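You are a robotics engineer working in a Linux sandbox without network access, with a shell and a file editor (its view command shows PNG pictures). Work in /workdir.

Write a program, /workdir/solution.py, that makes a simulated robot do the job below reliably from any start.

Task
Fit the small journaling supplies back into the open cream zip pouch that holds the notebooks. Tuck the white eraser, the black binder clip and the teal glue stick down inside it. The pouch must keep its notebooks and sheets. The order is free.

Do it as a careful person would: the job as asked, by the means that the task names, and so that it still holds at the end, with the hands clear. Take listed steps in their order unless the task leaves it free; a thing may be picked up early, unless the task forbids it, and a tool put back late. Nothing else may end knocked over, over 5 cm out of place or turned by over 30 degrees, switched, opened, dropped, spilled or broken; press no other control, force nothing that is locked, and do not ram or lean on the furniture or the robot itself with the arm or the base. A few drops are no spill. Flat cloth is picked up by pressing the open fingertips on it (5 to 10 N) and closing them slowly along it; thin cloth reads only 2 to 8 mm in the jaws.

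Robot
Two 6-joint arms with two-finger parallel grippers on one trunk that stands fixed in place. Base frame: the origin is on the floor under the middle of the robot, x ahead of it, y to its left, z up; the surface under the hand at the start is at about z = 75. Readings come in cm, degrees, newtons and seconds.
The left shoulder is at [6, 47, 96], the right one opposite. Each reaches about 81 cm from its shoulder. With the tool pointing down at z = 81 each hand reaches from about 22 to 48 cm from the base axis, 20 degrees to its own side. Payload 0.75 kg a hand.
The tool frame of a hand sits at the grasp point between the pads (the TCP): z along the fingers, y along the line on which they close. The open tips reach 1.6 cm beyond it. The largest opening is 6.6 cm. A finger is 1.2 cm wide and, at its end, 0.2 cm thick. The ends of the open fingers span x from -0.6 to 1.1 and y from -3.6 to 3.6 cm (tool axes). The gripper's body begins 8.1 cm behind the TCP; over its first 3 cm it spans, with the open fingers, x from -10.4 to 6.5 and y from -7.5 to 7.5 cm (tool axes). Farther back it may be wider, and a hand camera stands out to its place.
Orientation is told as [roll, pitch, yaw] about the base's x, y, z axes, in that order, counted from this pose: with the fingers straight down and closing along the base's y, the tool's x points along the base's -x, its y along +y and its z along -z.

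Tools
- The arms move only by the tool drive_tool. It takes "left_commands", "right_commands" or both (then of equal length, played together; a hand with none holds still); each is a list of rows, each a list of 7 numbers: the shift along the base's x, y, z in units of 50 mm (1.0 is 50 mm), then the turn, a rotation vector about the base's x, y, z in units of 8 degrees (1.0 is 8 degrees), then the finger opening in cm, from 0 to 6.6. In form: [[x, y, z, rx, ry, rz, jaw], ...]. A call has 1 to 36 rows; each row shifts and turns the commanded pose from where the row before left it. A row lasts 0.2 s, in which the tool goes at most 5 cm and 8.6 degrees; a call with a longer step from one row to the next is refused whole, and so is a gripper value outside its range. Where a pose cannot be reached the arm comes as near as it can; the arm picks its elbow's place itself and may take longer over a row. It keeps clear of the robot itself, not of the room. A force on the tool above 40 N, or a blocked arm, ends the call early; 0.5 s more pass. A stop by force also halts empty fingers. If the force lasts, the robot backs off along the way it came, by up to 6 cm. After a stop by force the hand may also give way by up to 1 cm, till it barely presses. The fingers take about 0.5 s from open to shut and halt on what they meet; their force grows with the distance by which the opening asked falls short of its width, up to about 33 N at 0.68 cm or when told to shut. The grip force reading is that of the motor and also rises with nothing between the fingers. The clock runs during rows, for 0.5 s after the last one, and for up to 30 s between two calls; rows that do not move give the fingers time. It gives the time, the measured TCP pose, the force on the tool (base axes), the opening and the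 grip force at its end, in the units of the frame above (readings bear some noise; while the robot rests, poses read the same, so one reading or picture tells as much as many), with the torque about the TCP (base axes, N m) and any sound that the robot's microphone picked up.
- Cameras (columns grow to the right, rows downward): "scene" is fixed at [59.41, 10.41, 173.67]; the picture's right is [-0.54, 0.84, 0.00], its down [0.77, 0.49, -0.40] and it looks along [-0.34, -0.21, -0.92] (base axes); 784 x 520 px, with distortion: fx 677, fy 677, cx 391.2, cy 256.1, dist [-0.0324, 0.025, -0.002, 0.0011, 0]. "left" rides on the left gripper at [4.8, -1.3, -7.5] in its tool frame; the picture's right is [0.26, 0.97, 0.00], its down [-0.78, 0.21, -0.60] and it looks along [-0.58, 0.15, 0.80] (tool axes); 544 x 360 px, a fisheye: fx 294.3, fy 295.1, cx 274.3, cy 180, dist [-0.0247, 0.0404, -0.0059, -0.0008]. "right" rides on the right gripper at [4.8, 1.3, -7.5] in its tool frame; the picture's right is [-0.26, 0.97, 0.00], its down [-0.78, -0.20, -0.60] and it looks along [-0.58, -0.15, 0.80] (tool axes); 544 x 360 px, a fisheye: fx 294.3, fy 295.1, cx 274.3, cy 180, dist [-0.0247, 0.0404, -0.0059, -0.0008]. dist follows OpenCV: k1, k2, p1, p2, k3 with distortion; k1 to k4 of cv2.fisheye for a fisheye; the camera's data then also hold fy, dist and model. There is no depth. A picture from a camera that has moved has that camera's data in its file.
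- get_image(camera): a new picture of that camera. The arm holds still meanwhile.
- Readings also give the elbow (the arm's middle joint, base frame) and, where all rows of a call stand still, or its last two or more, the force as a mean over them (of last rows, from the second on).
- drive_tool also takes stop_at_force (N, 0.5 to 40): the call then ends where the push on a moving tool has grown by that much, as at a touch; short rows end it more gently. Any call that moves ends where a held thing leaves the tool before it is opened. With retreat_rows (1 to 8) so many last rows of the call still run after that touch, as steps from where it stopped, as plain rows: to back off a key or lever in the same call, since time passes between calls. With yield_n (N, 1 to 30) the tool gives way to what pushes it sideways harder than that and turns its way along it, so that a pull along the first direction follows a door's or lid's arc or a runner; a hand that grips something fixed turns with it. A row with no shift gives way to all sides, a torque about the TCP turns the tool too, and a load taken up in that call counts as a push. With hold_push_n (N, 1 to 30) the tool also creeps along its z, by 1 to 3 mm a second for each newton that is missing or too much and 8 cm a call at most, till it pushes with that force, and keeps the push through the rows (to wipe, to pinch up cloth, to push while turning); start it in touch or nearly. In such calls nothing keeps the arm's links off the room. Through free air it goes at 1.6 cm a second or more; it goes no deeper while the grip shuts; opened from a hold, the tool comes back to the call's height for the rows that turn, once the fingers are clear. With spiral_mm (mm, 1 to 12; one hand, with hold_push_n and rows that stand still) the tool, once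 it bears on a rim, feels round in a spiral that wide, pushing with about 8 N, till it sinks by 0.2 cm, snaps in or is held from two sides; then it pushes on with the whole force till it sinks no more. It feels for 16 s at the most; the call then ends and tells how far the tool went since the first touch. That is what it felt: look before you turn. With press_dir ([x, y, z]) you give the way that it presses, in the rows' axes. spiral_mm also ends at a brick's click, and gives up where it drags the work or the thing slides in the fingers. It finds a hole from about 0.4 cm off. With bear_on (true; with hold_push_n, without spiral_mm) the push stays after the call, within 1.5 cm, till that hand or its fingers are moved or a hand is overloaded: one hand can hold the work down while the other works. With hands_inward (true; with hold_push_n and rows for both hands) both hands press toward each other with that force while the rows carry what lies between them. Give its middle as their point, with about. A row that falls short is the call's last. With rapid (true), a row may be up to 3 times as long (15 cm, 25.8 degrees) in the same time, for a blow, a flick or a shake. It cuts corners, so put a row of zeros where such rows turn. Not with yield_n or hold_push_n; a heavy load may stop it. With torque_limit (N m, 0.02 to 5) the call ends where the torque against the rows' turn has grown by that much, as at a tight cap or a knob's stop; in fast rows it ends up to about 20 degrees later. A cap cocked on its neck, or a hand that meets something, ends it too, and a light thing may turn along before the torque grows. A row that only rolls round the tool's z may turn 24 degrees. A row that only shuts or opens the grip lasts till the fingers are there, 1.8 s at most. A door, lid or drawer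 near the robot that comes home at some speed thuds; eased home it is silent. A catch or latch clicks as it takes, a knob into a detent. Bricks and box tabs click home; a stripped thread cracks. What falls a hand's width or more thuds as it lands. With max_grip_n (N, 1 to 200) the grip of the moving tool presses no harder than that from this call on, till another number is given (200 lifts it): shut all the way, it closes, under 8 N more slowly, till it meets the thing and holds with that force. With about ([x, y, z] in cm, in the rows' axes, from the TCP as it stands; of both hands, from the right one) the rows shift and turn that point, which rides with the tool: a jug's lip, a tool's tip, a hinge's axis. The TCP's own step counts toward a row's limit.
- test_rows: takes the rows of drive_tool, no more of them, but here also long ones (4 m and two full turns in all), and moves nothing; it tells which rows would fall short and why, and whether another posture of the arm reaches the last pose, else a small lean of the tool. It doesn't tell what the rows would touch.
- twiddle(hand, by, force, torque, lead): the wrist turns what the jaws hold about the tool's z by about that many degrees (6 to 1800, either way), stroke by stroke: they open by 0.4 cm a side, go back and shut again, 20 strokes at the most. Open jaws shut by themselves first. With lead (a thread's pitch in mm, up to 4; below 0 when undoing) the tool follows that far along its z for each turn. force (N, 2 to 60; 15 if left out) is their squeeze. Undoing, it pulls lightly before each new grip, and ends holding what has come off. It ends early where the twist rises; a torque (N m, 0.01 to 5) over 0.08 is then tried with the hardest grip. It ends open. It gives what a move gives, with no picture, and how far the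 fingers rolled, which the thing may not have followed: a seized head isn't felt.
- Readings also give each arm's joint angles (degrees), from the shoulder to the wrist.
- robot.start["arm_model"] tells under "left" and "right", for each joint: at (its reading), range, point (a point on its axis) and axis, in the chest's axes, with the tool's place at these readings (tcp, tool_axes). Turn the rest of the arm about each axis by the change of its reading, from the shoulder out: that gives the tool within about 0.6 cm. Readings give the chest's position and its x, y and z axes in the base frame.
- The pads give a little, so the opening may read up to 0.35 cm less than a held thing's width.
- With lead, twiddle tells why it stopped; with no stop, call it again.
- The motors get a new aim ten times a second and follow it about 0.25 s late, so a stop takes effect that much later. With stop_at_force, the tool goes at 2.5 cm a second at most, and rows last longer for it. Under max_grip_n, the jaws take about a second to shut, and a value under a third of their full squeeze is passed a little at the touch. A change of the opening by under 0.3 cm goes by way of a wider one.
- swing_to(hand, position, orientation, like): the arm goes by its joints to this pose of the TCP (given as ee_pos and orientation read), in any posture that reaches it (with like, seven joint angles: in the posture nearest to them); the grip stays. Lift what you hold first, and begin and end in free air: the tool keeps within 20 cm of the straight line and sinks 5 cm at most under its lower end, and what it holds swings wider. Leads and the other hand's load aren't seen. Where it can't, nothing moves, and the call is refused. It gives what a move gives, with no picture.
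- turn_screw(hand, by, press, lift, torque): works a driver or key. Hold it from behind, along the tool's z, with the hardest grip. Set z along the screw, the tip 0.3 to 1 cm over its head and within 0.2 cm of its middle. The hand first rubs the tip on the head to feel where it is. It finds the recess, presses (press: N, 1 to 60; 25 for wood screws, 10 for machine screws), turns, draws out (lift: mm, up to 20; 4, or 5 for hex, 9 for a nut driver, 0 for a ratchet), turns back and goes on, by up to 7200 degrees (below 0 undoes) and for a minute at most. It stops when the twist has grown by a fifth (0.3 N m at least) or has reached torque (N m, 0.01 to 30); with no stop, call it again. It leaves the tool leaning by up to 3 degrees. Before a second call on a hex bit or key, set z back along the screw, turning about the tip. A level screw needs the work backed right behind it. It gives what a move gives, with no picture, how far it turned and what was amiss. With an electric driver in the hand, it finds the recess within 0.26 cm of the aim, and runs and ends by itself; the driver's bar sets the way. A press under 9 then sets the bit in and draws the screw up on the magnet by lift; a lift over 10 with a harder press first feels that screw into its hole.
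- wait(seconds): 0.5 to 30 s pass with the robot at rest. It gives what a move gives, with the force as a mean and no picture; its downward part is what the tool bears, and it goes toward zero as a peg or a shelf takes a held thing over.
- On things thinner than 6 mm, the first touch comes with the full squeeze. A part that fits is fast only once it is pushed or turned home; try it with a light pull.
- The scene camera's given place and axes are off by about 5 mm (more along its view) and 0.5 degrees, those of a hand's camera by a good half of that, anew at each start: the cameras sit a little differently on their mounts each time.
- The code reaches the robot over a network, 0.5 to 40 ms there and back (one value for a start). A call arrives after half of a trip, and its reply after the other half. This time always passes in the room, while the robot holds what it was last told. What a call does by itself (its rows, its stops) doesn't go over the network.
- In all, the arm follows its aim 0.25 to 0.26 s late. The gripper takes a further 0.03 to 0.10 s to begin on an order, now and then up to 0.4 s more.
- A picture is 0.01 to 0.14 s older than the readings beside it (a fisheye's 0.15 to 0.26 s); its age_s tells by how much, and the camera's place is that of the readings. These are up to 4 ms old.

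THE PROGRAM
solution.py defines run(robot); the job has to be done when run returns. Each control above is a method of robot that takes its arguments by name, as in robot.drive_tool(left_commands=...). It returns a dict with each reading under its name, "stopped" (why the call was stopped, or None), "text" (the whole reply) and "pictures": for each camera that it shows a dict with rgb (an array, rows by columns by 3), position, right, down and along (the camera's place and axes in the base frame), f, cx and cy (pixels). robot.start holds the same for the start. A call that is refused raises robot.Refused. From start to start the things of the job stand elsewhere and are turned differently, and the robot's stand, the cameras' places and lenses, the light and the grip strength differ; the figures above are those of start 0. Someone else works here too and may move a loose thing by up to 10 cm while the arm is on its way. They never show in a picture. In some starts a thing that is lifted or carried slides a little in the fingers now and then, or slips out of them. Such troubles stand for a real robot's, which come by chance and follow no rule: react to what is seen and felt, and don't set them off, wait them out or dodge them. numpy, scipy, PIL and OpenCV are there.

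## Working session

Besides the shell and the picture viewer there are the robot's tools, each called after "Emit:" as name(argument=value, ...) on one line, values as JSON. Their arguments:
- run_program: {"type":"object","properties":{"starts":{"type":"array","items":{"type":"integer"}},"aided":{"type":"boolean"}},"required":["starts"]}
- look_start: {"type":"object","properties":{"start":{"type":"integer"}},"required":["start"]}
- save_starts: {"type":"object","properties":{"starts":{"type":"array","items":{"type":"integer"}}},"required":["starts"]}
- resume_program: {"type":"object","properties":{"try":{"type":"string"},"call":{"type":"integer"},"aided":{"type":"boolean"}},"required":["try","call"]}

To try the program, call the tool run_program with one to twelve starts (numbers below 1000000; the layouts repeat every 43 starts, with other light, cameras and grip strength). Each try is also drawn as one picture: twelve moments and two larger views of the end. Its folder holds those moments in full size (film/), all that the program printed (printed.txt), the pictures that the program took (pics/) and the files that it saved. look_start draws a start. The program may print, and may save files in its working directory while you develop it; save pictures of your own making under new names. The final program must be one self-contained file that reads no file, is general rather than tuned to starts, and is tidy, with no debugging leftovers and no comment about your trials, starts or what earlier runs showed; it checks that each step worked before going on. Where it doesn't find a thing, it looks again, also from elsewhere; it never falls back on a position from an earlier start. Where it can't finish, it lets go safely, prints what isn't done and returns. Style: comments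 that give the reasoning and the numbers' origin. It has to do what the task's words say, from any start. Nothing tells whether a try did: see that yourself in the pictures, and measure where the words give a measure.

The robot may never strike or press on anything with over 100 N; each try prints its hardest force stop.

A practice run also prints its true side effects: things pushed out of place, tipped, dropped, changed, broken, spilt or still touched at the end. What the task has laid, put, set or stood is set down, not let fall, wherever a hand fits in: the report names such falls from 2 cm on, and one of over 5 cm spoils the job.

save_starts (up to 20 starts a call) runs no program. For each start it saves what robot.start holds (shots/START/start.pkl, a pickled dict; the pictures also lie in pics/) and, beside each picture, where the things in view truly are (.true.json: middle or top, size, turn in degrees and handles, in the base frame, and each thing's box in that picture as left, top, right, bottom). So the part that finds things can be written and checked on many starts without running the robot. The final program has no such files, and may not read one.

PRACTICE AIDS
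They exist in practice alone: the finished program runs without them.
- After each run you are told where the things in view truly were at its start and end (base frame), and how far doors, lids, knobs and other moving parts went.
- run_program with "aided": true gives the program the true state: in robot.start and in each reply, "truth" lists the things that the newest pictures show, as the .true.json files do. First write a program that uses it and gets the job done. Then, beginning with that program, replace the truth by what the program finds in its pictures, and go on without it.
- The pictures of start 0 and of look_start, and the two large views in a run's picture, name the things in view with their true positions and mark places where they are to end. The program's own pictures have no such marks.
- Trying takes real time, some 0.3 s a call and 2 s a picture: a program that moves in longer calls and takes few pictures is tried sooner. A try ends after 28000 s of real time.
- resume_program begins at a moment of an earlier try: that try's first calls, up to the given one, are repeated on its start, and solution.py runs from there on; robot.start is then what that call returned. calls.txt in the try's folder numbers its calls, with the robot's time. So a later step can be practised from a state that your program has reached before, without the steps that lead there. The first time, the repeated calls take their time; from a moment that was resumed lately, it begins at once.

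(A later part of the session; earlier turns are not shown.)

View /workdir/view/m.png

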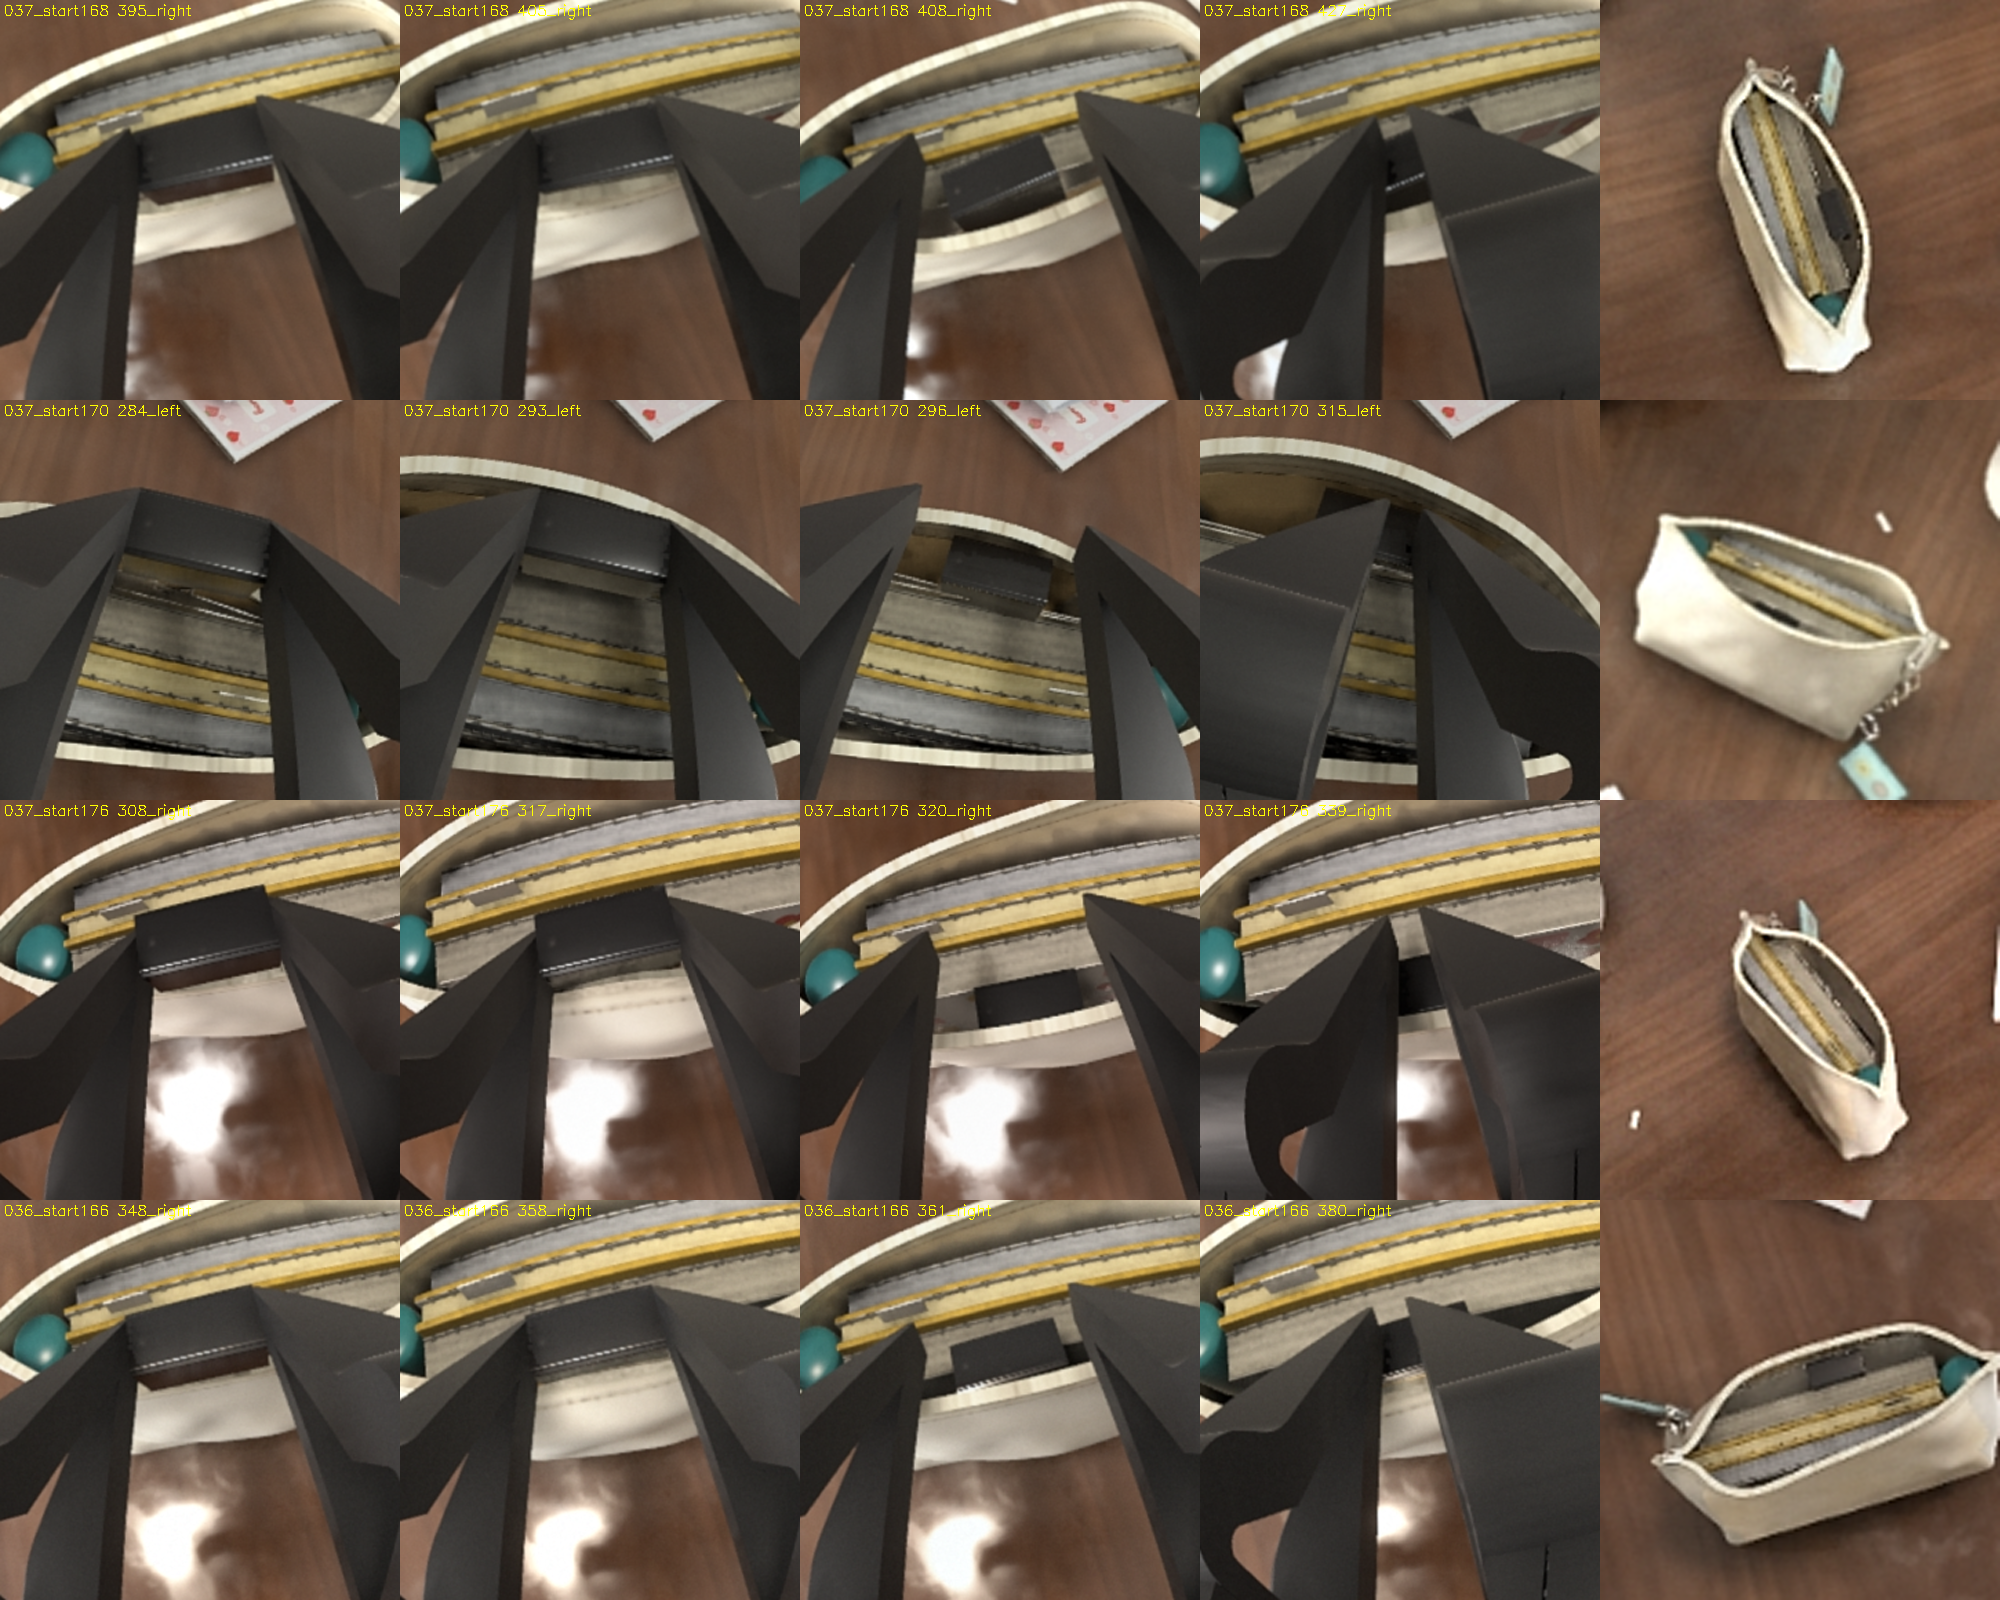

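```bash
cd /workdir && cat build.sh && wc -l parts/* && cat parts/50_job.py
```

```text
cat /workdir/parts/*.py > /workdir/solution.py; [ "$1" = final ] || cat /workdir/dev/tail.py >> /workdir/solution.py
  112 parts/10_geometry.py
  248 parts/15_vision.py
  100 parts/17_things.py
  217 parts/20_arm.py
  660 parts/50_job.py
 1337 total


# ---------------------------------------------------------------- grasps

class Trouble(Exception):
    """A step did not work; the job tidies up and tries again."""


class Impasse(Trouble):
    """Trouble that another try is unlikely to cure."""


def standing(pose):
    return abs(pose.axes[2, 0]) > 0.7


def on_edge(supply, pose):
    return supply is ERASER and abs(pose.axes[2, 1]) > 0.9


def same_all_round(supply, pose):
    return supply is GLUE and standing(pose)


def agree(supply, one, other):
    """Whether two cameras tell the same pose, given their errors. The eraser's ends are alike."""
    angle = angle_between(one.axes[:, 0], other.axes[:, 0])
    return np.linalg.norm(one.origin - other.origin) < 4 and (angle < 20 or supply is ERASER and angle > 160)


class Grasp:
    """A way to take a thing: the tool's pose, the opening, and how awkward it is."""

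    def __init__(self, pose, opening, cost, back):
        self.pose, self.opening, self.cost = pose, opening, cost
        self.back = back    # from the grasp to where the approach begins


def grasps(supply, pose, for_pouch):
    """The grasps of a thing at this pose.

    The gaps in the pouch are slits, so each thing has to go in end first, hanging below the
    fingers. One that lies is taken at its near end with the hand tilted by about 40 degrees;
    rolled over and tilted by 50, the hand then holds it upright and its camera looks down.
    Grasps that are not for the pouch only serve to move a thing to a better place."""
    length = supply.size[0]
    if standing(pose):
        headings = range(0, 360, 10) if supply is GLUE else bearing(pose.axes[:, 1]) + np.array([76, 90, 104, 256, 270, 284])
        # Tilted by 58 degrees, the hand reaches farther but hangs 4.3 cm below the pads.
        tilts = [(50, 0)] + ([(58, 3)] * (supply is GLUE) if for_pouch else [(20, 2), (0, 2)])
        for heading, (tilt, cost) in product(headings, tilts):
            # 1 cm below the top the pads lie on the cap's straight side, and stay above the rim later.
            tcp = pose.origin + (length / 2 - 1.0) * UP + 0.05 * level(heading)
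            yield Grasp(Pose(tcp, hand_axes(heading, tilt, tilt > 45)), OPEN, cost, 6 * UP)
        return
    if for_pouch and on_edge(supply, pose):    # held by its broad faces, it would stand across the slit
        return
    width = supply.extent(pose.axes, level(pose.heading + 90))
    if for_pouch:    # the glue stick by its cap, past the rounded end; the clip by its spine, so the thin handles lead
        end = length / 2 - (0.6 if supply is CLIP else 1.25)    # any nearer the end, a long thing works its way out
        holds = [(0, -end)] + [(180, end)] * (supply is ERASER)
        tilts, leans, skews = ((38, 0), (32, 3)), [0], (0, -14, 14)
    else:
        holds = list(product((0, 180), [-1.8] if supply is CLIP else [0, -1.8, 1.8]))
        tilts, leans = ((15, 0), (0, 1), (30, 1), (-15, 3)), (0, -12, 12)
        skews = (0, -14, 14) + (-30, 30) * (supply is not CLIP)    # the jaws turn it square as they shut
    for (flip, along), (tilt, cost), skew, lean, spare in product(holds, tilts, skews, leans, (3.8, 2.0)):
        heading, opening = pose.heading + flip + skew, min(OPEN, width + spare)
        axes = turn(level(heading) * lean) @ hand_axes(heading, tilt)
        tcp = pose.place([along, 0, 0]) - axes @ [0.35, 0, 1.0]    # the middle of the pads' last 1.2 cm
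        tips = grid_points([-0.2, 1.0], [-opening / 2, opening / 2], [1.6]) @ axes.T
        yield Grasp(Pose(at_height(tcp, TABLE + 0.1 - tips[:, 2].min()), axes), opening,
                    cost + abs(skew) / (2 if for_pouch else 4) + abs(lean) + 3 * (3.8 - spare) + abs(along) * (not for_pouch),
                    5 * UP - level(heading) * max(tilt, 0) / 12)    # so that the camera keeps the thing in view


class Load:
    """A thing in the jaws; its pose is in tool axes."""

    def __init__(self, supply, pose):
        self.supply, self.pose = supply, pose
        self.corners = pose.place(supply.corners)
        self.down = pose.axes[:, 0] * np.sign(pose.axes[:, 0] @ pose.origin)
        self.foot = pose.origin + self.down * supply.size[0] / 2
        # How the hand has to tilt, and to lean sideways, for the thing to hang upright.
        self.tilt, self.lean = bearing([self.down[2], -self.down[0]]), np.degrees(np.arcsin(self.down[1]))


# ---------------------------------------------------------------- the job

POUCH_QUALITY = 0.3    # the least that its rim gets in a clear view
WELL_IN = 35    # the table's edge can lie as far out as x = 21, with a gap to the floor behind it
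# Where to look from above when the scene camera gives no lead: each look takes in 25 by 30 cm.
SURVEY = [np.array([x, y, TABLE + 1]) for x, y in product((30, 48), (0, -22, 22, -40, 40))]

# Where the foot of each thing enters the mouth, and where it then goes down, in the pouch's frame.
# The notebooks fill the middle. The glue stick fits the gap between their near ends (x = -7.2)
# and the beak; on the way it passes over a tab that stands 0.6 cm proud. The flat things fit
# between the notebooks (y = -2.3) and the loose sheets along the right wall, which give way
# when the foot pushes them from inside. A foot higher than -0.3 would pass over the rim.
# They enter over the yellow notebook and take their height from it; the grey one is 0.45 cm lower.
# Pushed 1 cm too far, they drag the wall down with them, and the whole pouch leans or topples.
ROUTES = {GLUE: np.array([(-5.2, 0.2, -0.6), (-8.25, 0.2, -1.05)]),
          ERASER: np.array([(2.2, 0.1, -1.2), (2.2, -3.3, -1.6)]),
          CLIP: np.array([(-1.2, 0.1, -1.4), (-1.2, -2.9, -1.6)])}
HOP = 0.45    # the flat things cross the notebooks this far above them
HOVER = np.array([-4.5, 0.2, 1.3])    # with the foot here, a third of the rim shows past the fingers
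# Once in its gap, a thing goes back toward the books by this much. The wall under the beak slopes
# inward, and the glue stick would drag it down; rubber clings to canvas; and a wall that the clip
# presses on flings it over.
SNUG = {GLUE: 0.6, ERASER: 0.3, CLIP: 0.4}
# The fingertips' way from over the yellow notebook to the right wall, 0.6 cm above the books.
STROKE = [(-1.8, 0.4, 1.0), (-1.8, 0.4, -1.05), (-1.8, -2.8, -1.05), (-1.8, -2.8, -1.6)]
FINGERTIP = np.array([-0.2, 0, 1.6])    # its lower edge, in tool axes


class Job:
    def __init__(self, robot):
        self.robot = robot
        self.arms = [Arm(robot, "left"), Arm(robot, "right")]
        self.pouch, self.pouch_missing = None, False
        self.upright = None    # the pouch as it was first seen
        self.left_out = list(ROUTES)
        self.on_table = {}    # supply: the pose at which it was last seen
        self.failed_grasps, self.moved = [], []
        self.hangings = {}    # kept, since they take long to work out
        self.scene = None
        self.random = np.random.default_rng(0)

    # ------------------------------------------------------------ finding

    def look_at_scene(self):
        for arm in self.arms:
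            if not arm.load:
                arm.park()
        self.scene = Picture(self.robot.get_image(camera="scene")["pictures"]["scene"])

    def look_down(self, spot):
        """A picture of this spot from as close as a hand can safely get.

        It looks aslant by some 25 degrees, since the lamp is mirrored in what lies right below,
        and each time from another side, in case something was in the way."""
        choices = []
        free = [arm for arm in self.arms if not arm.load]
        for arm, swivel, (tilt, camera_up) in product(free, range(-90, 91, 30), ((0, False), (50, True))):
            axes = hand_axes(bearing(spot - arm.shoulder) + swivel, tilt, camera_up)
            pose = Pose(UP * (CLEAR_HEIGHT - arm.lowest(Pose(np.zeros(3), axes))), axes)
            camera = pose @ arm.mount
            ray = camera.axes @ [0, -0.25, 1]    # the fingers hide the picture's lower half
            ray *= (spot[2] - camera.origin[2]) / ray[2]
            pose = pose.shifted(spot - camera.origin - ray)
            if arm.ease(pose) > 0 and pose.origin[0] > 15:
                effort = np.abs(arm.inverse(pose) - arm.q).max() / 60 + abs(swivel) / 60 - min(arm.ease(pose), 15) / 5
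                choices.append((effort + self.random.uniform(0, 2), arm, pose))
        if choices:
            _, arm, pose = min(choices, key=lambda choice: choice[0])
            arm.jaw = OPEN
            self.travel(arm, pose)
            return arm.look()

    def find_pouch(self):
        pictures = chain([self.scene], (self.look_down(at_height(spot + 10 * AHEAD, RIM)) for spot in SURVEY[5:]))
        for picture in filter(None, pictures):
            found = search(picture, POUCH_SHAPE, POUCH_REST, 2, 3000)
            if self.pouch:    # once its mouth is bent, it may match as well the wrong way round
                found = [seen for seen in found if abs(wrap(seen.pose.heading - self.pouch.heading)) < 110]
                found.append(refit(picture, POUCH_SHAPE, self.pouch, 0.5, 0.1, 0.1, 2))
            seen = max(found, key=lambda seen: seen.quality)
            self.pouch_missing = seen.quality < POUCH_QUALITY
            if not self.pouch_missing:
                self.pouch = Pose.upright(at_height(seen.pose.origin, RIM), seen.pose.heading)
                self.upright = self.upright or self.pouch
                return
        raise Impasse("the pouch is not to be seen")

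    def candidates(self, picture, supply, expected=()):
        """Sightings of a supply, the best first, set level on the table. Not in or on the pouch.

        Next to glare or to the robot's grey plate a thing has no relief; where it is expected it needs none."""
        found = []
        for rank, rest in enumerate(supply.rests):
            for seen in search(picture, supply.shape, rest, 2 if rank else 5):
                ray = seen.pose.origin - picture.camera.origin
                spot = picture.camera.origin + ray * (rest.origin[2] - picture.camera.origin[2]) / ray[2]
                spin = 0 if same_all_round(supply, rest) else (seen.pose @ rest.inverse()).heading
                seen.pose = Pose.upright(at_height(spot, 0), spin) @ rest
                seen.quality -= 0.08 * (supply is ERASER and rank == 1)    # flat or on edge, it looks much the same
                if any(agree(supply, pose, seen.pose) for pose in expected):
                    seen.relief = max(seen.relief, 0.4)
                sight = np.linspace(spot, spot + ray * (BOOKS - spot[2]) / ray[2], 8)
                if (min(block.distance(spot) for block in [PLATFORM, *pouch_blocks(self.pouch)]) > 0.5
                        and pouch_blocks(self.pouch)[0].distance(sight) > -0.3
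                        and min(np.linalg.norm(spot - arm.shoulder) for arm in self.arms) < 76):
                    found.append(seen)
        return sorted(filter(supply.likely, found), key=lambda seen: -seen.quality - seen.relief / 2)

    def glare(self):
        """Where the lamp's reflection blinds the scene camera."""
        ground = grid_points(np.arange(20, 60), np.arange(-35, 35), [TABLE]).reshape(40, 70, 3)
        brightness = cv2.blur(sample(self.scene.rgb, self.scene.pixels(ground)).min(-1), (7, 7))
        return ground.reshape(-1, 3)[brightness.argmax()]

    def locate(self, supply, only_near=None):
        """The supply's pose on the table, or None. only_near is a place in the pouch's frame.

        Leads come from the scene camera; only a hand's close look is believed."""
        self.look_at_scene()
        self.find_pouch()
        from_scene = self.candidates(self.scene, supply)
        sure = [seen.pose for seen in from_scene[:1] if supply.certain(seen)]
        leads = [pose.origin for pose in sure]
        if only_near:
            leads.append(self.pouch.place(only_near))
        else:
            leads += [pose.origin for other, pose in self.on_table.items() if other is supply]
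            leads += [self.glare(), *(seen.pose.origin for seen in from_scene[:3]), *SURVEY]
        visited = []
        while leads and len(visited) < 18:
            spot = leads.pop(0)
            if sum(np.linalg.norm((spot - other)[:2]) < 5 for other in visited) > 1:
                continue
            visited.append(spot)
            picture = self.look_down(spot)
            for seen in self.candidates(picture, supply, sure)[:1] if picture else []:
                agrees = any(agree(supply, pose, seen.pose) for pose in sure)
                if (agrees or supply.certain(seen)) and np.linalg.norm((seen.pose.origin - spot)[:2]) < 10:
                    self.on_table = {other: self.sharpened(other, near.pose) for other in self.left_out if other is not supply
                                     for near in self.candidates(picture, other)[:1] if other.certain(near)}
                    return self.sharpened(supply, seen.pose)
                leads.insert(0, seen.pose.origin)
        return None

    def sharpened(self, supply, pose):
        """A hand's camera places a thing up to 3 cm off; the scene camera, if it shows it, half that."""
        seen = fit(self.scene, supply.shape, pose, np.diag([1.4, 1.4, 0.1]), [3 * UP])
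        return Pose(at_height(seen.pose.origin, pose.origin[2]), pose.axes) if supply.certain(seen) else pose

    # ------------------------------------------------------------ planning

    def clearance(self, points):
        things = [Block(pose, -supply.size / 2, supply.size / 2) for supply, pose in self.on_table.items()]
        return min(block.distance(points) for block in [PLATFORM, *pouch_blocks(self.pouch), *things])

    def comfort(self, arm, grasp):
        """How much room the joints and the hand have all along the approach; None if too little."""
        start = grasp.pose.shifted(grasp.back)
        ease = min(arm.ease(grasp.pose), arm.ease(start), arm.ease(arm.raised(start)) + 6)
        if ease < 3:
            return None
        outline = np.vstack([HAND_BODY, finger_points(grasp.opening)])
        swept = np.vstack([grasp.pose.shifted(shift).place(outline) for shift in (0, grasp.back / 2, grasp.back, 4 * UP)])
        room = self.clearance(swept)
        cramped = max(0, 1.6 - PLATFORM.distance(swept))    # within about 1 cm of its own plate the robot goes no farther
        # From one side the window's glare may hide a thing that shows well from another.
        failures = sum(alike(failed, grasp.pose, 3, 25) for failed in self.failed_grasps)
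        return min(ease, 15) + 8 * min(room, 2.5) - 20 * cramped - grasp.cost - 13 * failures if room > 0.6 else None

    def hanging(self, arm, load):
        """(merit up to 0, tool axes) for holding the load over the pouch; None where the arm cannot.
< truncated lines 268-387 >
...]), LEFT) if supply is not GLUE else held.axes[1, 0] * np.cross(LEFT, held.axes[:, 0])
        held = Pose(held.origin * [1, 0, 1], turn(np.degrees(twist)) @ held.axes)
        width = supply.size[1 if supply is GLUE else square]
        if not width - 0.65 < arm.gap < width + 0.25:    # the pads give by up to 0.35 cm
            raise Trouble("the grip is not sound")
        arm.load, arm.source = Load(supply, held), arm.pose
        self.failed_grasps.pop()
        self.lift(arm)

    def lift(self, arm):
        """Off the table and, if there is room, in from its edge before the hand goes any higher."""
        outline = arm.pose.place(np.vstack([HAND_BODY, finger_points(arm.gap), arm.load.corners])) + 3 * UP
        shift = 0 * AHEAD
        while (arm.pose.place(arm.load.pose.origin) + shift)[0] < WELL_IN:
            if self.clearance(outline + shift + AHEAD) < 0.6 or arm.ease(arm.pose.shifted(shift + AHEAD + 3 * UP)) < 0:
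                break
            shift += AHEAD
        arm.line(arm.pose.shifted(1.5 * UP), arm.pose.shifted(3 * UP + shift), step=1)
        self.check_grip(arm)

    def let_go(self, arm):
        """Open just enough to free the thing, and draw back along the fingers."""
        arm.load = None
        arm.set_jaws(min(OPEN, arm.gap + 0.9))
        back = -arm.pose.axes[:, 2]
        arm.line(arm.pose.shifted(2 * back + UP), arm.pose.shifted(3 * back + 5 * UP), step=1)
        arm.jaw = OPEN

    def set_down(self, arm, goal):
        self.travel(arm, goal.shifted(2 * UP))
        arm.line(goal.shifted(-2 * UP), step=0.5, give=0.6)
        self.let_go(arm)

    def fetch(self, supply):
        """The arm that now holds the supply ready for the pouch, or None if it only moved it."""
        if not (pose := self.locate(supply)):
            raise Impasse("it is not to be seen")
        direct = self.plans(supply, pose, True)
        good_enough = 12 - 10 * self.moved.count(supply)    # of 35 for the most comfortable grasp
        move = None if direct and direct[0][0] > good_enough else self.plan_move(supply, pose)
        if move:
            arm, grasp, there = move
            self.take(supply, pose, arm, grasp)
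            self.set_down(arm, there)
            self.moved.append(supply)
            return None
        if not direct:
            raise Impasse("no hand can get at it")
        _, arm, grasp = direct[0]
        self.take(supply, pose, arm, grasp)
        return arm

    def check_load(self, arm, picture):
        """It may have slid or turned in the jaws: see where it is now.

        It shows nearly end on, so a fit from one start may lose its far end behind the near one.
        Of the glossy clip too little shows to tell a turn; between the flat pads it hardly turns."""
        self.check_grip(arm)
        load, supply, axes, picture = arm.load, arm.load.supply, arm.pose.axes.T, picture.unmasked()
        swings = [(0, 0)] if supply is CLIP else product(range(-10, 11, 5), range(-8, 9, 4) if supply is GLUE else [0])
        guesses = [Pose(np.zeros(3), turn(LEFT * tilt + np.cross(load.down, LEFT) * lean)) @ load.pose for tilt, lean in swings]
        doubts = axes * [[0.4], [0.2], [0.4]], axes * {GLUE: [[2], [3], [2]], ERASER: [[1], [3], [1]], CLIP: 1}[supply]

        def merit(seen):
            # The round cap alone matches nearly as well as the whole stick, so a turn has to be earned.
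            turned = angle_between((arm.pose @ load.pose).axes[:, 0], seen.pose.axes[:, 0])
            return (seen.quality - 0.7 * supply.quality) * seen.length - 0.06 * turned * (supply is GLUE)

        seen = max((fit(picture, supply.held_shape, arm.pose @ guess, *doubts, 2000) for guess in guesses), key=merit)
        if seen.quality > 0.75 * supply.quality:
            arm.load = Load(supply, arm.pose.inverse() @ seen.pose)

    def better_view(self, arm, picture, pouch):
        """The hand's pose, a little shifted, from which the most of the rim shows."""
        room = cv2.distanceTransform(np.pad(np.uint8(picture.free[1:-1, 1:-1]), 1), cv2.DIST_L2, 3)
        shifts = grid_points(range(-6, 7), range(-6, 7), (0, 2))
        pixels = picture.pixels(pouch.place([*RIM_LEFT, *RIM_RIGHT]) - shifts[:, None])
        merits = np.minimum(sample(room, pixels) / 10, 1).mean(1) - 0.015 * np.linalg.norm(shifts, axis=1)
        poses = (arm.pose.shifted(shift) for shift in shifts[np.argsort(-merits)])
        return next((pose for pose in poses if arm.ease(pose) > 0), arm.pose)

    def reckon(self, arm, seen):
        """The pouch's pose in this arm's own reckoning, which is some degrees and centimetres off.

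        The seen tilt, and most of the turn, is the wrist's error. It is undone about the load's
        foot, whose place in the pouch's frame the picture tells truly."""
        foot = arm.pose.place(arm.load.foot)
        heading = self.pouch.heading + 0.3 * wrap(seen.heading - self.pouch.heading)
        return Pose.upright(foot - turn(UP * heading) @ seen.local(foot), heading)

    def sight_pouch(self, arm):
        """Bring the load over the mouth. Gives the tool's axes for the way in, and the pouch's pose."""
        for attempt in range(4):
            if not (hanging := self.hanging(arm, arm.load)):
                raise Impasse("the pouch is out of this arm's reach")
            axes = hanging[1]
            self.travel(arm, self.lookout(arm.load, axes))
            picture = arm.look()
            seen = refit(picture, POUCH_SHAPE, self.pouch, 1.3, 0.8, 2.5, 2.5, 8000)
            if seen.in_view < 0.9:
                arm.line(self.better_view(arm, picture, seen.pose), step=2)
                seen = refit(arm.look(), POUCH_SHAPE, seen.pose, 0.6, 0.6, 2, 2, 8000)
            if seen.quality > POUCH_QUALITY and seen.in_view > 0.6:
                # The arm's error changes by a centimetre on the way there, so look once more.
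                # A flat load hangs a little beyond the yellow notebook, so as not to hide it.
                flat = arm.load.supply is not GLUE
                beyond = level(bearing(axes[:, 2])) * (0.5 + 0.3 * attempt) * flat
                hover = Pose(self.reckon(arm, seen.pose).place(HOVER) + beyond - axes @ arm.load.foot, axes)
                arm.line(hover.shifted(2 * UP), hover, step=1.5)
                picture = arm.look()
                assumed = arm.load.down
                self.check_load(arm, picture)
                if angle_between(arm.load.down, assumed) > 7 and attempt == 0:
                    continue
                # The mouth is all parallel lines, so a fit from one start may settle on the wrong ones.
                guesses = (seen.pose.shifted(seen.pose.axes[:, 1] * across) for across in (-1, 0, 1))
                seen = max((fit(picture, POUCH_SHAPE, guess, 0.7 * np.eye(3), np.diag([1.5, 1.5, 2]), 5000) for guess in guesses),
                           key=lambda seen: seen.quality * max(seen.in_view, 0.3) - 0.15 * seen.in_view)
                # Quality is marked down where under 30 % shows; a flat load hides the sharpest part.
                clear = seen.quality > POUCH_QUALITY * np.clip(seen.in_view / 0.3, 0.5, 1) * (0.7 if flat else 1.1)
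                if clear and (pose := centred_on_books(picture, seen.pose) if flat else seen.pose):
                    return axes, self.reckon(arm, pose)
            self.look_at_scene()
            self.find_pouch()
        raise Trouble("the pouch does not show clearly")

    def straighten(self, arm):
        """If the mouth has only gone sideways, the pouch leans, and a push from above would upset it.
        Nudge it upright from outside with the load's foot."""
        along, lean, _ = self.upright.local(self.pouch.origin)
        if 2 < abs(lean) < 7 and abs(along) < 1.5:
            axes, pouch = self.sight_pouch(arm)
            clear, wall = 6.5 * np.sign(lean), 3.6 * np.sign(lean)
            for y, z in ((clear, 1.3), (clear, -4), (wall - lean, -4), (clear - lean, -3), (clear - lean, 2)):
                arm.creep(Pose(pouch.place([-1, y, z]) - axes @ arm.load.foot, axes))
            self.pouch = self.upright

    def tuck(self, arm):
        """Lead the load's foot into the mouth, across the tops of the books, and down beside them."""
        supply = arm.load.supply
        entry, spot = ROUTES[supply]
        onward = level(bearing(spot - entry))
        axes, pouch = self.sight_pouch(arm)

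        def foot_at(place):
            return Pose(pouch.place(place) - axes @ arm.load.foot, axes)

        def foot():
            return pouch.local(arm.pose.place(arm.load.foot))

        # The shoulder's arc will draw the foot back by 0.4 cm on its way down.
        arm.creep(foot_at(at_height(entry, 0.7)).shifted(0.4 * level(bearing(pouch.origin - arm.shoulder))))
        # The picture tells the height only to about 1 cm, so the foot feels for the books; in free air
        # a sticking shoulder lags by up to 0.9 cm. What the picture got wrong lies along the line of sight.
        touched = not arm.bob(entry[2] - HOP - 2.8 - foot()[2], give=0.85)
        error = foot()[2] - (entry[2] - HOP)
        if not touched or abs(error) > 1.9:
            raise Trouble("the notebooks are not where they seemed")
        sight = axes @ (arm.load.foot - arm.mount.origin)
        pouch = pouch.shifted(sight * error / sight[2])
        arm.hop(HOP)
        for _ in range(5):
            self.check_grip(arm)
            arm.creep(foot_at(spot))
            if arm.bob(min(spot[2], -1.2) - 1.6 - foot()[2], give=0.5):
                break
            spot = at_height(spot + 0.4 * onward, min(foot()[2] + HOP, -0.8))
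            arm.hop(HOP)
        else:
            arm.creep(foot_at(at_height(entry, -0.6)))
            raise Trouble("it finds no gap")
        hang = (axes @ arm.load.foot)[2]
        if supply is GLUE:
            for attempt in range(3):
                back = spot - SNUG[GLUE] * (1 + attempt / 2) * onward
                arm.line(foot_at(at_height(back, min(-3.6, foot()[2]))), step=0.7)
                arm.line(foot_at(at_height(back, 0.5 - 0.3 * attempt + hang)), step=0.6, give=1.1)
                if foot()[2] > -5:    # less than half in, it would fall over
                    raise Trouble("it meets something in the gap")
                if self.sinks(arm):
                    break
                arm.set_jaws(0)
        else:
            arm.line(foot_at(at_height(spot - SNUG[supply] * onward, -0.5 + hang)), step=0.4, give=0.9)
            # The clip's thick body may stay wedged at the rim, and would turn aside if the jaws felt for it.
            if supply is CLIP or not self.sinks(arm):
                self.poke(arm)
        self.let_go(arm)
        for _ in range(2 * (supply is CLIP)):
            if self.clip_on_books():
                self.stroke(arm, [Pose(pouch.place(place) - axes @ FINGERTIP, axes) for place in STROKE])
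            else:
                break

    def sinks(self, arm):
        """Open the jaws, and feel whether the load has slid down out of them."""
        width = arm.gap
        arm.set_jaws(width + 0.9)
        arm.set_jaws(max(0, width - 0.9))
        return arm.gap < max(0.6, width - 0.5)

    def poke(self, arm):
        """Push a thing that the rim has caught on down, with the fingertips on its top."""
        arm.set_jaws(arm.gap + 0.9)
        arm.bob(3)
        arm.set_jaws(0.8)
        arm.bob(-3, give=0.8)

    def clip_on_books(self):
        """Whether the clip's black body has fallen over the pale top of the notebook beside the yellow one."""
        self.look_at_scene()
        self.find_pouch()
        mouth = grid_points(np.arange(-5.5, 3, 0.2), np.arange(-30, 20) / 10, [BOOKS - RIM]).reshape(-1, 50, 3)
        colours = sample(self.scene.layer(0.8)[0], self.scene.pixels(self.pouch.place(mouth)))
        yellow = cv2.blur(colours @ YELLOW, (11, 21))[:, 15:].argmax(1) + 15
        brightness = colours[np.arange(len(mouth)), yellow - 13].mean(1)
        return np.ptp(np.percentile(brightness, [20, 80])) > 0.38    # shadows make up to 0.24, the clip 0.5 or more

    def stroke(self, arm, poses):
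        """Sweep the clip off the books with the closed fingertips, so that it drops into its gap."""
        above, start, end, pressed = poses
        arm.jaw = 1.2
        self.travel(arm, above)
        arm.creep(above)
        if not arm.bob((start.origin - arm.pose.origin)[2], give=0.6):
            arm.hop(HOP)
        arm.creep(end)
        arm.bob((pressed.origin - arm.pose.origin)[2], give=0.8)
        arm.bob(4)

    def confirm(self, supply):
        """The glue stick's cap has to show in the beak. The flat things sink out of sight,
        so they count as in when they do not show on the table, nor beside their way in."""
        if supply is GLUE:
            self.look_at_scene()
            self.find_pouch()
            beak = grid_points(np.arange(-9.5, -6.5, 0.2), np.arange(-1, 1.5, 0.2), [0])
            if (sample(self.scene.layer(0.8)[0], self.scene.pixels(self.pouch.place(beak))[None]) @ TEAL > 0.5).mean() < 0.03:
                raise Trouble("its cap does not show in the pouch")
        elif self.locate(supply, only_near=(ROUTES[supply][0, 0], -8, TABLE + 1 - RIM)):
            raise Trouble("it went down outside the pouch")

    def recover(self):
        for arm in self.arms:
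            if not arm.load and arm.jaw < OPEN:
                arm.set_jaws(min(OPEN, max(arm.jaw, arm.gap + 1.5)))
            arm.rise()

    def stow(self, supply):
        """Try up to six times; then put back whatever is still held."""
        hopeless = 0
        for _ in range(6):
            try:
                arm = next((arm for arm in self.arms if arm.load), None) or self.fetch(supply)
                if arm:
                    self.straighten(arm)
                    self.tuck(arm)
                    self.confirm(supply)
                    self.left_out.remove(supply)
                    return
            except (Trouble, self.robot.Refused) as trouble:
                print(f"{supply.name}: {trouble}")
                self.recover()
                hopeless += isinstance(trouble, Impasse)
                if hopeless == 2:
                    break
        for arm, _ in product(self.arms, range(3)):
            if arm.load:
                with suppress(Trouble, self.robot.Refused):
                    self.set_down(arm, arm.source)


def run(robot):
    job = Job(robot)
    # The glue stick goes first: once the others have pushed the notebooks about, its gap squeezes it out.
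    # What fails gets a second round, when the others are out of its way.
    for supply in [GLUE, ERASER, CLIP] * 2:
        if supply in job.left_out and not job.pouch_missing:
            job.stow(supply)
    job.look_at_scene()
    names = ", ".join(supply.name for supply in job.left_out)
    print(f"Not in the pouch: {names}." if names else "All three are in the pouch.")
```

```bash
cd /workdir && cat parts/20_arm.py
```

```text
# ---------------------------------------------------------------- the arms

OPEN = 6.6
CLEAR_HEIGHT = RIM + 3    # a hand may truly be 2 cm lower than read
# The hand's body in tool axes is a cross: the finger rail, a big bracket toward -x, the camera
# toward +x, and the wrist behind them. Extents from the robot's data sheet and the scene picture.
HAND_BODY = np.vstack([
    grid_points([-3.5, 0, 3], np.linspace(-7.5, 7.5, 9), [-8.1, -11]),
    grid_points([-10.4, -8, -6], [-2.6, 0, 2.6], [-8.6, -12]),
    grid_points([4, 6.4], [-2.4, 0, 2.4], [-7.2, -9]),
    grid_points([-3.5, 0, 3.5], [-3.5, 0, 3.5], [-15, -20])])


def finger_points(gap):
    """Outline of the two fingers, which thicken from 0.2 cm at the tip to 4 cm at the rail."""
    return np.array([(x, side * y, 1.6 - 9.7 * t) for t in np.linspace(0, 1, 8) for side in (-1, 1)
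                     for y in (gap / 2, gap / 2 + 0.2 + 4 * t) for x in (-0.6 - t, 1.1 + t)])


def finger_solids(gap):
    """What hides the camera's view: each finger's wedge, and the round cover at its root."""
    wedge = [(x, y, z) for z, xs, ys in ((1.7, (-0.2, 1.0), (0, 0.3)), (-4.5, (-1.3, 1.9), (0, 3.2))) for x in xs for y in ys]
    cover = [(0.4 + 2.1 * np.cos(a), y, -5.2 + 2.1 * np.sin(a)) for a in np.arange(12) * np.pi / 6 for y in (0.3, 4.2)]
    return [(np.array(part) + [0, gap / 2, 0]) * [1, side, 1] for part in (wedge, cover) for side in (-1, 1)]


class Arm:
    """One arm: closed-form kinematics, and moves that make up for its soft, sticking joints."""

    JOINTS = [0, 1, 3, 4, 5, 6]    # of the seven readings, the third is no real joint
    # Folded over the robot's own plate: out of the scene camera's view and of the other arm's way.
    PARKED = np.array([100.0, -32, 118, 0, 94, 0])

    def __init__(self, robot, name):
        self.robot, self.name = robot, name
        self.side = 1 if name == "left" else -1
        model = robot.start["arm_model"][name]
        _, shoulder, _, elbow, _, wrist, _ = np.array(model["point"])
        self.shoulder = shoulder + robot.start["chest position"]
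        self.upper, self.fore = np.linalg.norm(elbow - shoulder), np.linalg.norm(wrist - elbow)
        self.hand = np.linalg.norm(model["tcp"] - wrist)
        outward = level(-self.side * model["at"][0])
        self.crank = bearing([(elbow - shoulder)[2], (elbow - shoulder) @ outward]) - model["at"][1]
        self.limits = np.array(model["range"])[self.JOINTS].T
        self.jaw = OPEN
        self.read(robot.start)
        self.commanded, self.lead = self.pose, np.zeros(6)
        self.mount = self.pose.inverse() @ Picture(robot.start["pictures"][name]).camera
        self.load = self.source = None    # what it holds, and the pose at which it took it

    def look(self):
        parts = finger_solids(self.gap) + ([self.load.corners] if self.load else [])
        return Picture(self.robot.get_image(camera=self.name)["pictures"][self.name], map(self.pose.place, parts))

    def lowest(self, pose):
        """Height of the lowest point of the hand, and of what it holds, at this pose."""
        return pose.place(np.vstack([HAND_BODY, finger_points(self.jaw), *([self.load.corners] if self.load else [])]))[:, 2].min()

    def raised(self, pose):
        return pose.shifted(UP * max(0, CLEAR_HEIGHT - self.lowest(pose)))

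    def forward(self, q):
        base = turn(-UP * self.side * q[0])
        fore = base @ turn(LEFT * (q[1] + q[2]))
        axes = fore @ turn(-UP * self.side * q[3]) @ turn(LEFT * q[4]) @ turn(-UP * self.side * q[5])
        upper = base @ turn(LEFT * (q[1] + self.crank))
        return Pose(self.shoulder + self.upper * upper[:, 2] + self.fore * fore[:, 2] + self.hand * axes[:, 2], axes)

    def inverse(self, pose):
        """Joint angles with the elbow up and the wrist bent forward; an arm too short stretches."""
        wrist = pose.origin - self.hand * pose.axes[:, 2] - self.shoulder
        cosine = (wrist @ wrist - self.upper ** 2 - self.fore ** 2) / (2 * self.upper * self.fore)
        bend = np.arccos(np.clip(cosine, -1, 1))
        upper = (bearing([wrist[2], np.hypot(*wrist[:2])])
                 - bearing([self.upper + self.fore * np.cos(bend), self.fore * np.sin(bend)]))
        fore = upper + np.degrees(bend)
        rest = (turn(UP * bearing(wrist)) @ turn(LEFT * fore)).T @ pose.axes
        return np.array([-self.side * bearing(wrist), upper - self.crank, fore - upper + self.crank,
                         -self.side * bearing(rest[:, 2]), np.degrees(np.arccos(np.clip(rest[2, 2], -1, 1))),
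                         -self.side * bearing([-rest[2, 0], rest[2, 1]])])

    def ease(self, pose):
        """Degrees left before a joint limit, a straight elbow or a straight wrist; below 0 out of reach."""
        q = self.inverse(pose)
        return min((q - self.limits[0]).min() - 3, (self.limits[1] - q).min() - 3, q[2] - self.crank - 12, q[4] - 10)

    def read(self, reply):
        self.reply = reply
        axes = Rotation.from_euler("xyz", reply[self.name + "_orientation"], degrees=True).as_matrix()
        self.pose = Pose(reply[self.name + "_ee_pos"], axes @ FINGERS_DOWN)
        self.q = self.inverse(self.pose)
        self.gap = reply[self.name + "_finger_gap"]

    def play(self, pose):
        """How far each joint trails its command while it moves: friction, more with a long lever."""
        lever = (np.hypot(*(pose.origin - self.shoulder)[:2]) - 50) / 20
        return np.array([0.17, 1.15 + 0.18 * lever, 0.32, 0.2, 0.28, 0.24])

    def aim(self, q, lead):
        """The pose to command for these angles. The elbow follows a fifth of the shoulder's lead by itself."""
        return self.forward(q + lead - [0, 0, 0.2 * lead[1], 0, 0, 0])

    def rows_to(self, pose):
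        """Rows of drive_tool (5 cm, 8 degrees a unit) that take the command on to this pose."""
        shift, spin = pose.origin - self.commanded.origin, turn_between(self.commanded.axes, pose.axes)
        count = int(max(1, np.ceil(np.linalg.norm(shift) / 4.9), np.ceil(np.linalg.norm(spin) / 8.4)))
        self.commanded = pose
        return [[*map(float, shift / 5 / count), *map(float, spin / 8 / count), float(self.jaw)]] * count

    def drive(self, rows, **options):
        for first in range(0, len(rows), 36):
            self.read(self.robot.drive_tool(**{self.name + "_commands": rows[first:first + 36]}, **options))
            if self.reply["stopped"]:    # a stop resets the command to where the tool is
                self.commanded, self.lead = self.pose, np.zeros(6)
                return False
        return True

    def follow(self, path, give=None):
        """Go through these joint angles, each joint commanded ahead by its play. False if stopped.

        With give, it feels its way down: the force reading is mostly friction, but the soft arm
        falls behind by 1 cm for about 6.5 N. It stops, and eases off, once that lag has grown by give."""
        model = self.aim(self.q, self.lead)
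        # What the command holds beyond the play is the sag under gravity: keep it.
        sag, twist = self.commanded.origin - model.origin, model.axes.T @ self.commanded.axes
        start, last, lead, run, rows, lags, arrived = self.q, self.q, self.lead, np.zeros(6), [], [], True
        for q in [*path, path[-1]]:
            step, last = q - last, q
            run = np.where(run * step >= 0, run + step, step)
            lead = np.where(np.abs(run) > 0.12, np.sign(run) * self.play(self.forward(q)), lead)
            ahead = self.aim(q, lead)
            rows += self.rows_to(Pose(ahead.origin + sag, ahead.axes @ twist))
            if give:
                if not self.drive(rows):
                    return False
                lags.append(self.pose.origin[2] - self.forward(q).origin[2])
                rows, arrived = [], lags[-1] < min(0.25, np.median(lags)) + give
                if not arrived:
                    rows = self.rows_to(self.commanded.shifted(UP * lags[-1]))
                    break
        if not self.drive(rows):
            return False
        play = self.play(self.pose)
        self.lead = np.where(np.abs(self.q - start) > 0.25, np.sign(lead) * play,
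                             np.clip(lead + last - self.q, -play, play))
        return arrived

    def line(self, *goals, step=3.0, give=None):
        """Straight lines through the goals, step cm in each row of 0.2 s."""
        path, here = [], self.pose
        for goal in goals:
            shift, spin = goal.origin - here.origin, turn_between(here.axes, goal.axes)
            count = int(max(1, np.ceil(np.linalg.norm(shift) / step), np.ceil(np.linalg.norm(spin) / 7)))
            path += [self.inverse(Pose(here.origin + shift * k / count, turn(spin * k / count) @ here.axes))
                     for k in range(1, count + 1)]
            here = goal
        return self.follow(path, give)

    def miss(self, goal):
        return np.linalg.norm(self.pose.origin - goal.origin)

    def creep(self, goal):
        """A line in legs of 1 cm, each set out afresh from the reading, so that errors do not add up."""
        start = self.pose.origin
        for share in np.linspace(0, 1, int(self.miss(goal)) + 2)[1:]:
            leg = Pose(start + (goal.origin - start) * share, goal.axes)
            if not self.line(leg, step=0.4):    # in a stretched arm, friction alone can read as 40 N
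                self.line(leg, step=0.25)

    def bob(self, rise, give=None):
        """Up or down by the shoulder alone. With the other joints at rest the lag is steady to
        0.1 cm, so a light touch shows, and nothing scrapes sideways on what is touched."""
        lever = np.hypot(*(self.pose.origin - self.shoulder)[:2])
        heights = np.linspace(0, rise, int(abs(rise) / 0.2) + 2)[1:]
        return self.follow([self.q - [0, np.degrees(height / lever), 0, 0, 0, 0] for height in heights], give)

    def hop(self, rise):
        """Up by most of this, however much the shoulder sticks as it reverses."""
        height = self.pose.origin[2] + rise
        for _ in range(3):
            if (lack := height - self.pose.origin[2]) > rise / 3:
                self.bob(lack)

    def joint_path(self, goal):
        """Even steps in joint space, each short enough for one row."""
        probe = [self.forward(q) for q in np.linspace(self.q, goal, 13)]
        rows = np.cumsum([0] + [max(np.linalg.norm(b.origin - a.origin) / 4.2,
                                    np.linalg.norm(turn_between(a.axes, b.axes)) / 7.6, 1e-3)
                                for a, b in zip(probe, probe[1:])])
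        shares = np.interp(np.linspace(0, rows[-1], int(rows[-1]) + 2)[1:], rows, np.linspace(0, 1, 13))
        return [self.q + (goal - self.q) * share for share in shares]

    def rise(self):
        if self.lowest(self.pose) < CLEAR_HEIGHT - 1:
            self.line(self.raised(self.pose), step=2)

    def swing(self, goal):
        """Up, then through joint space to these angles, the way arched to keep the hand high."""
        self.rise()
        path = self.joint_path(goal)
        for index, q in enumerate(path[:-1]):
            pose = self.forward(q)
            # Raised by the shoulder joint alone, which cannot run into a limit of the wrist.
            lack = max(0, CLEAR_HEIGHT - self.lowest(pose)) / np.hypot(*(pose.origin - self.shoulder)[:2])
            path[index] = q - np.array([0, np.degrees(lack), 0, 0, 0, 0])
        return self.follow(path)

    def park(self):
        if np.abs(self.q - self.PARKED).max() > 5:
            self.swing(self.PARKED)

    def set_jaws(self, opening):
        """A stop by force halts the fingers too, so the order is given again."""
        self.jaw = opening
        return any(self.drive(self.rows_to(self.commanded)) for _ in range(3))
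```

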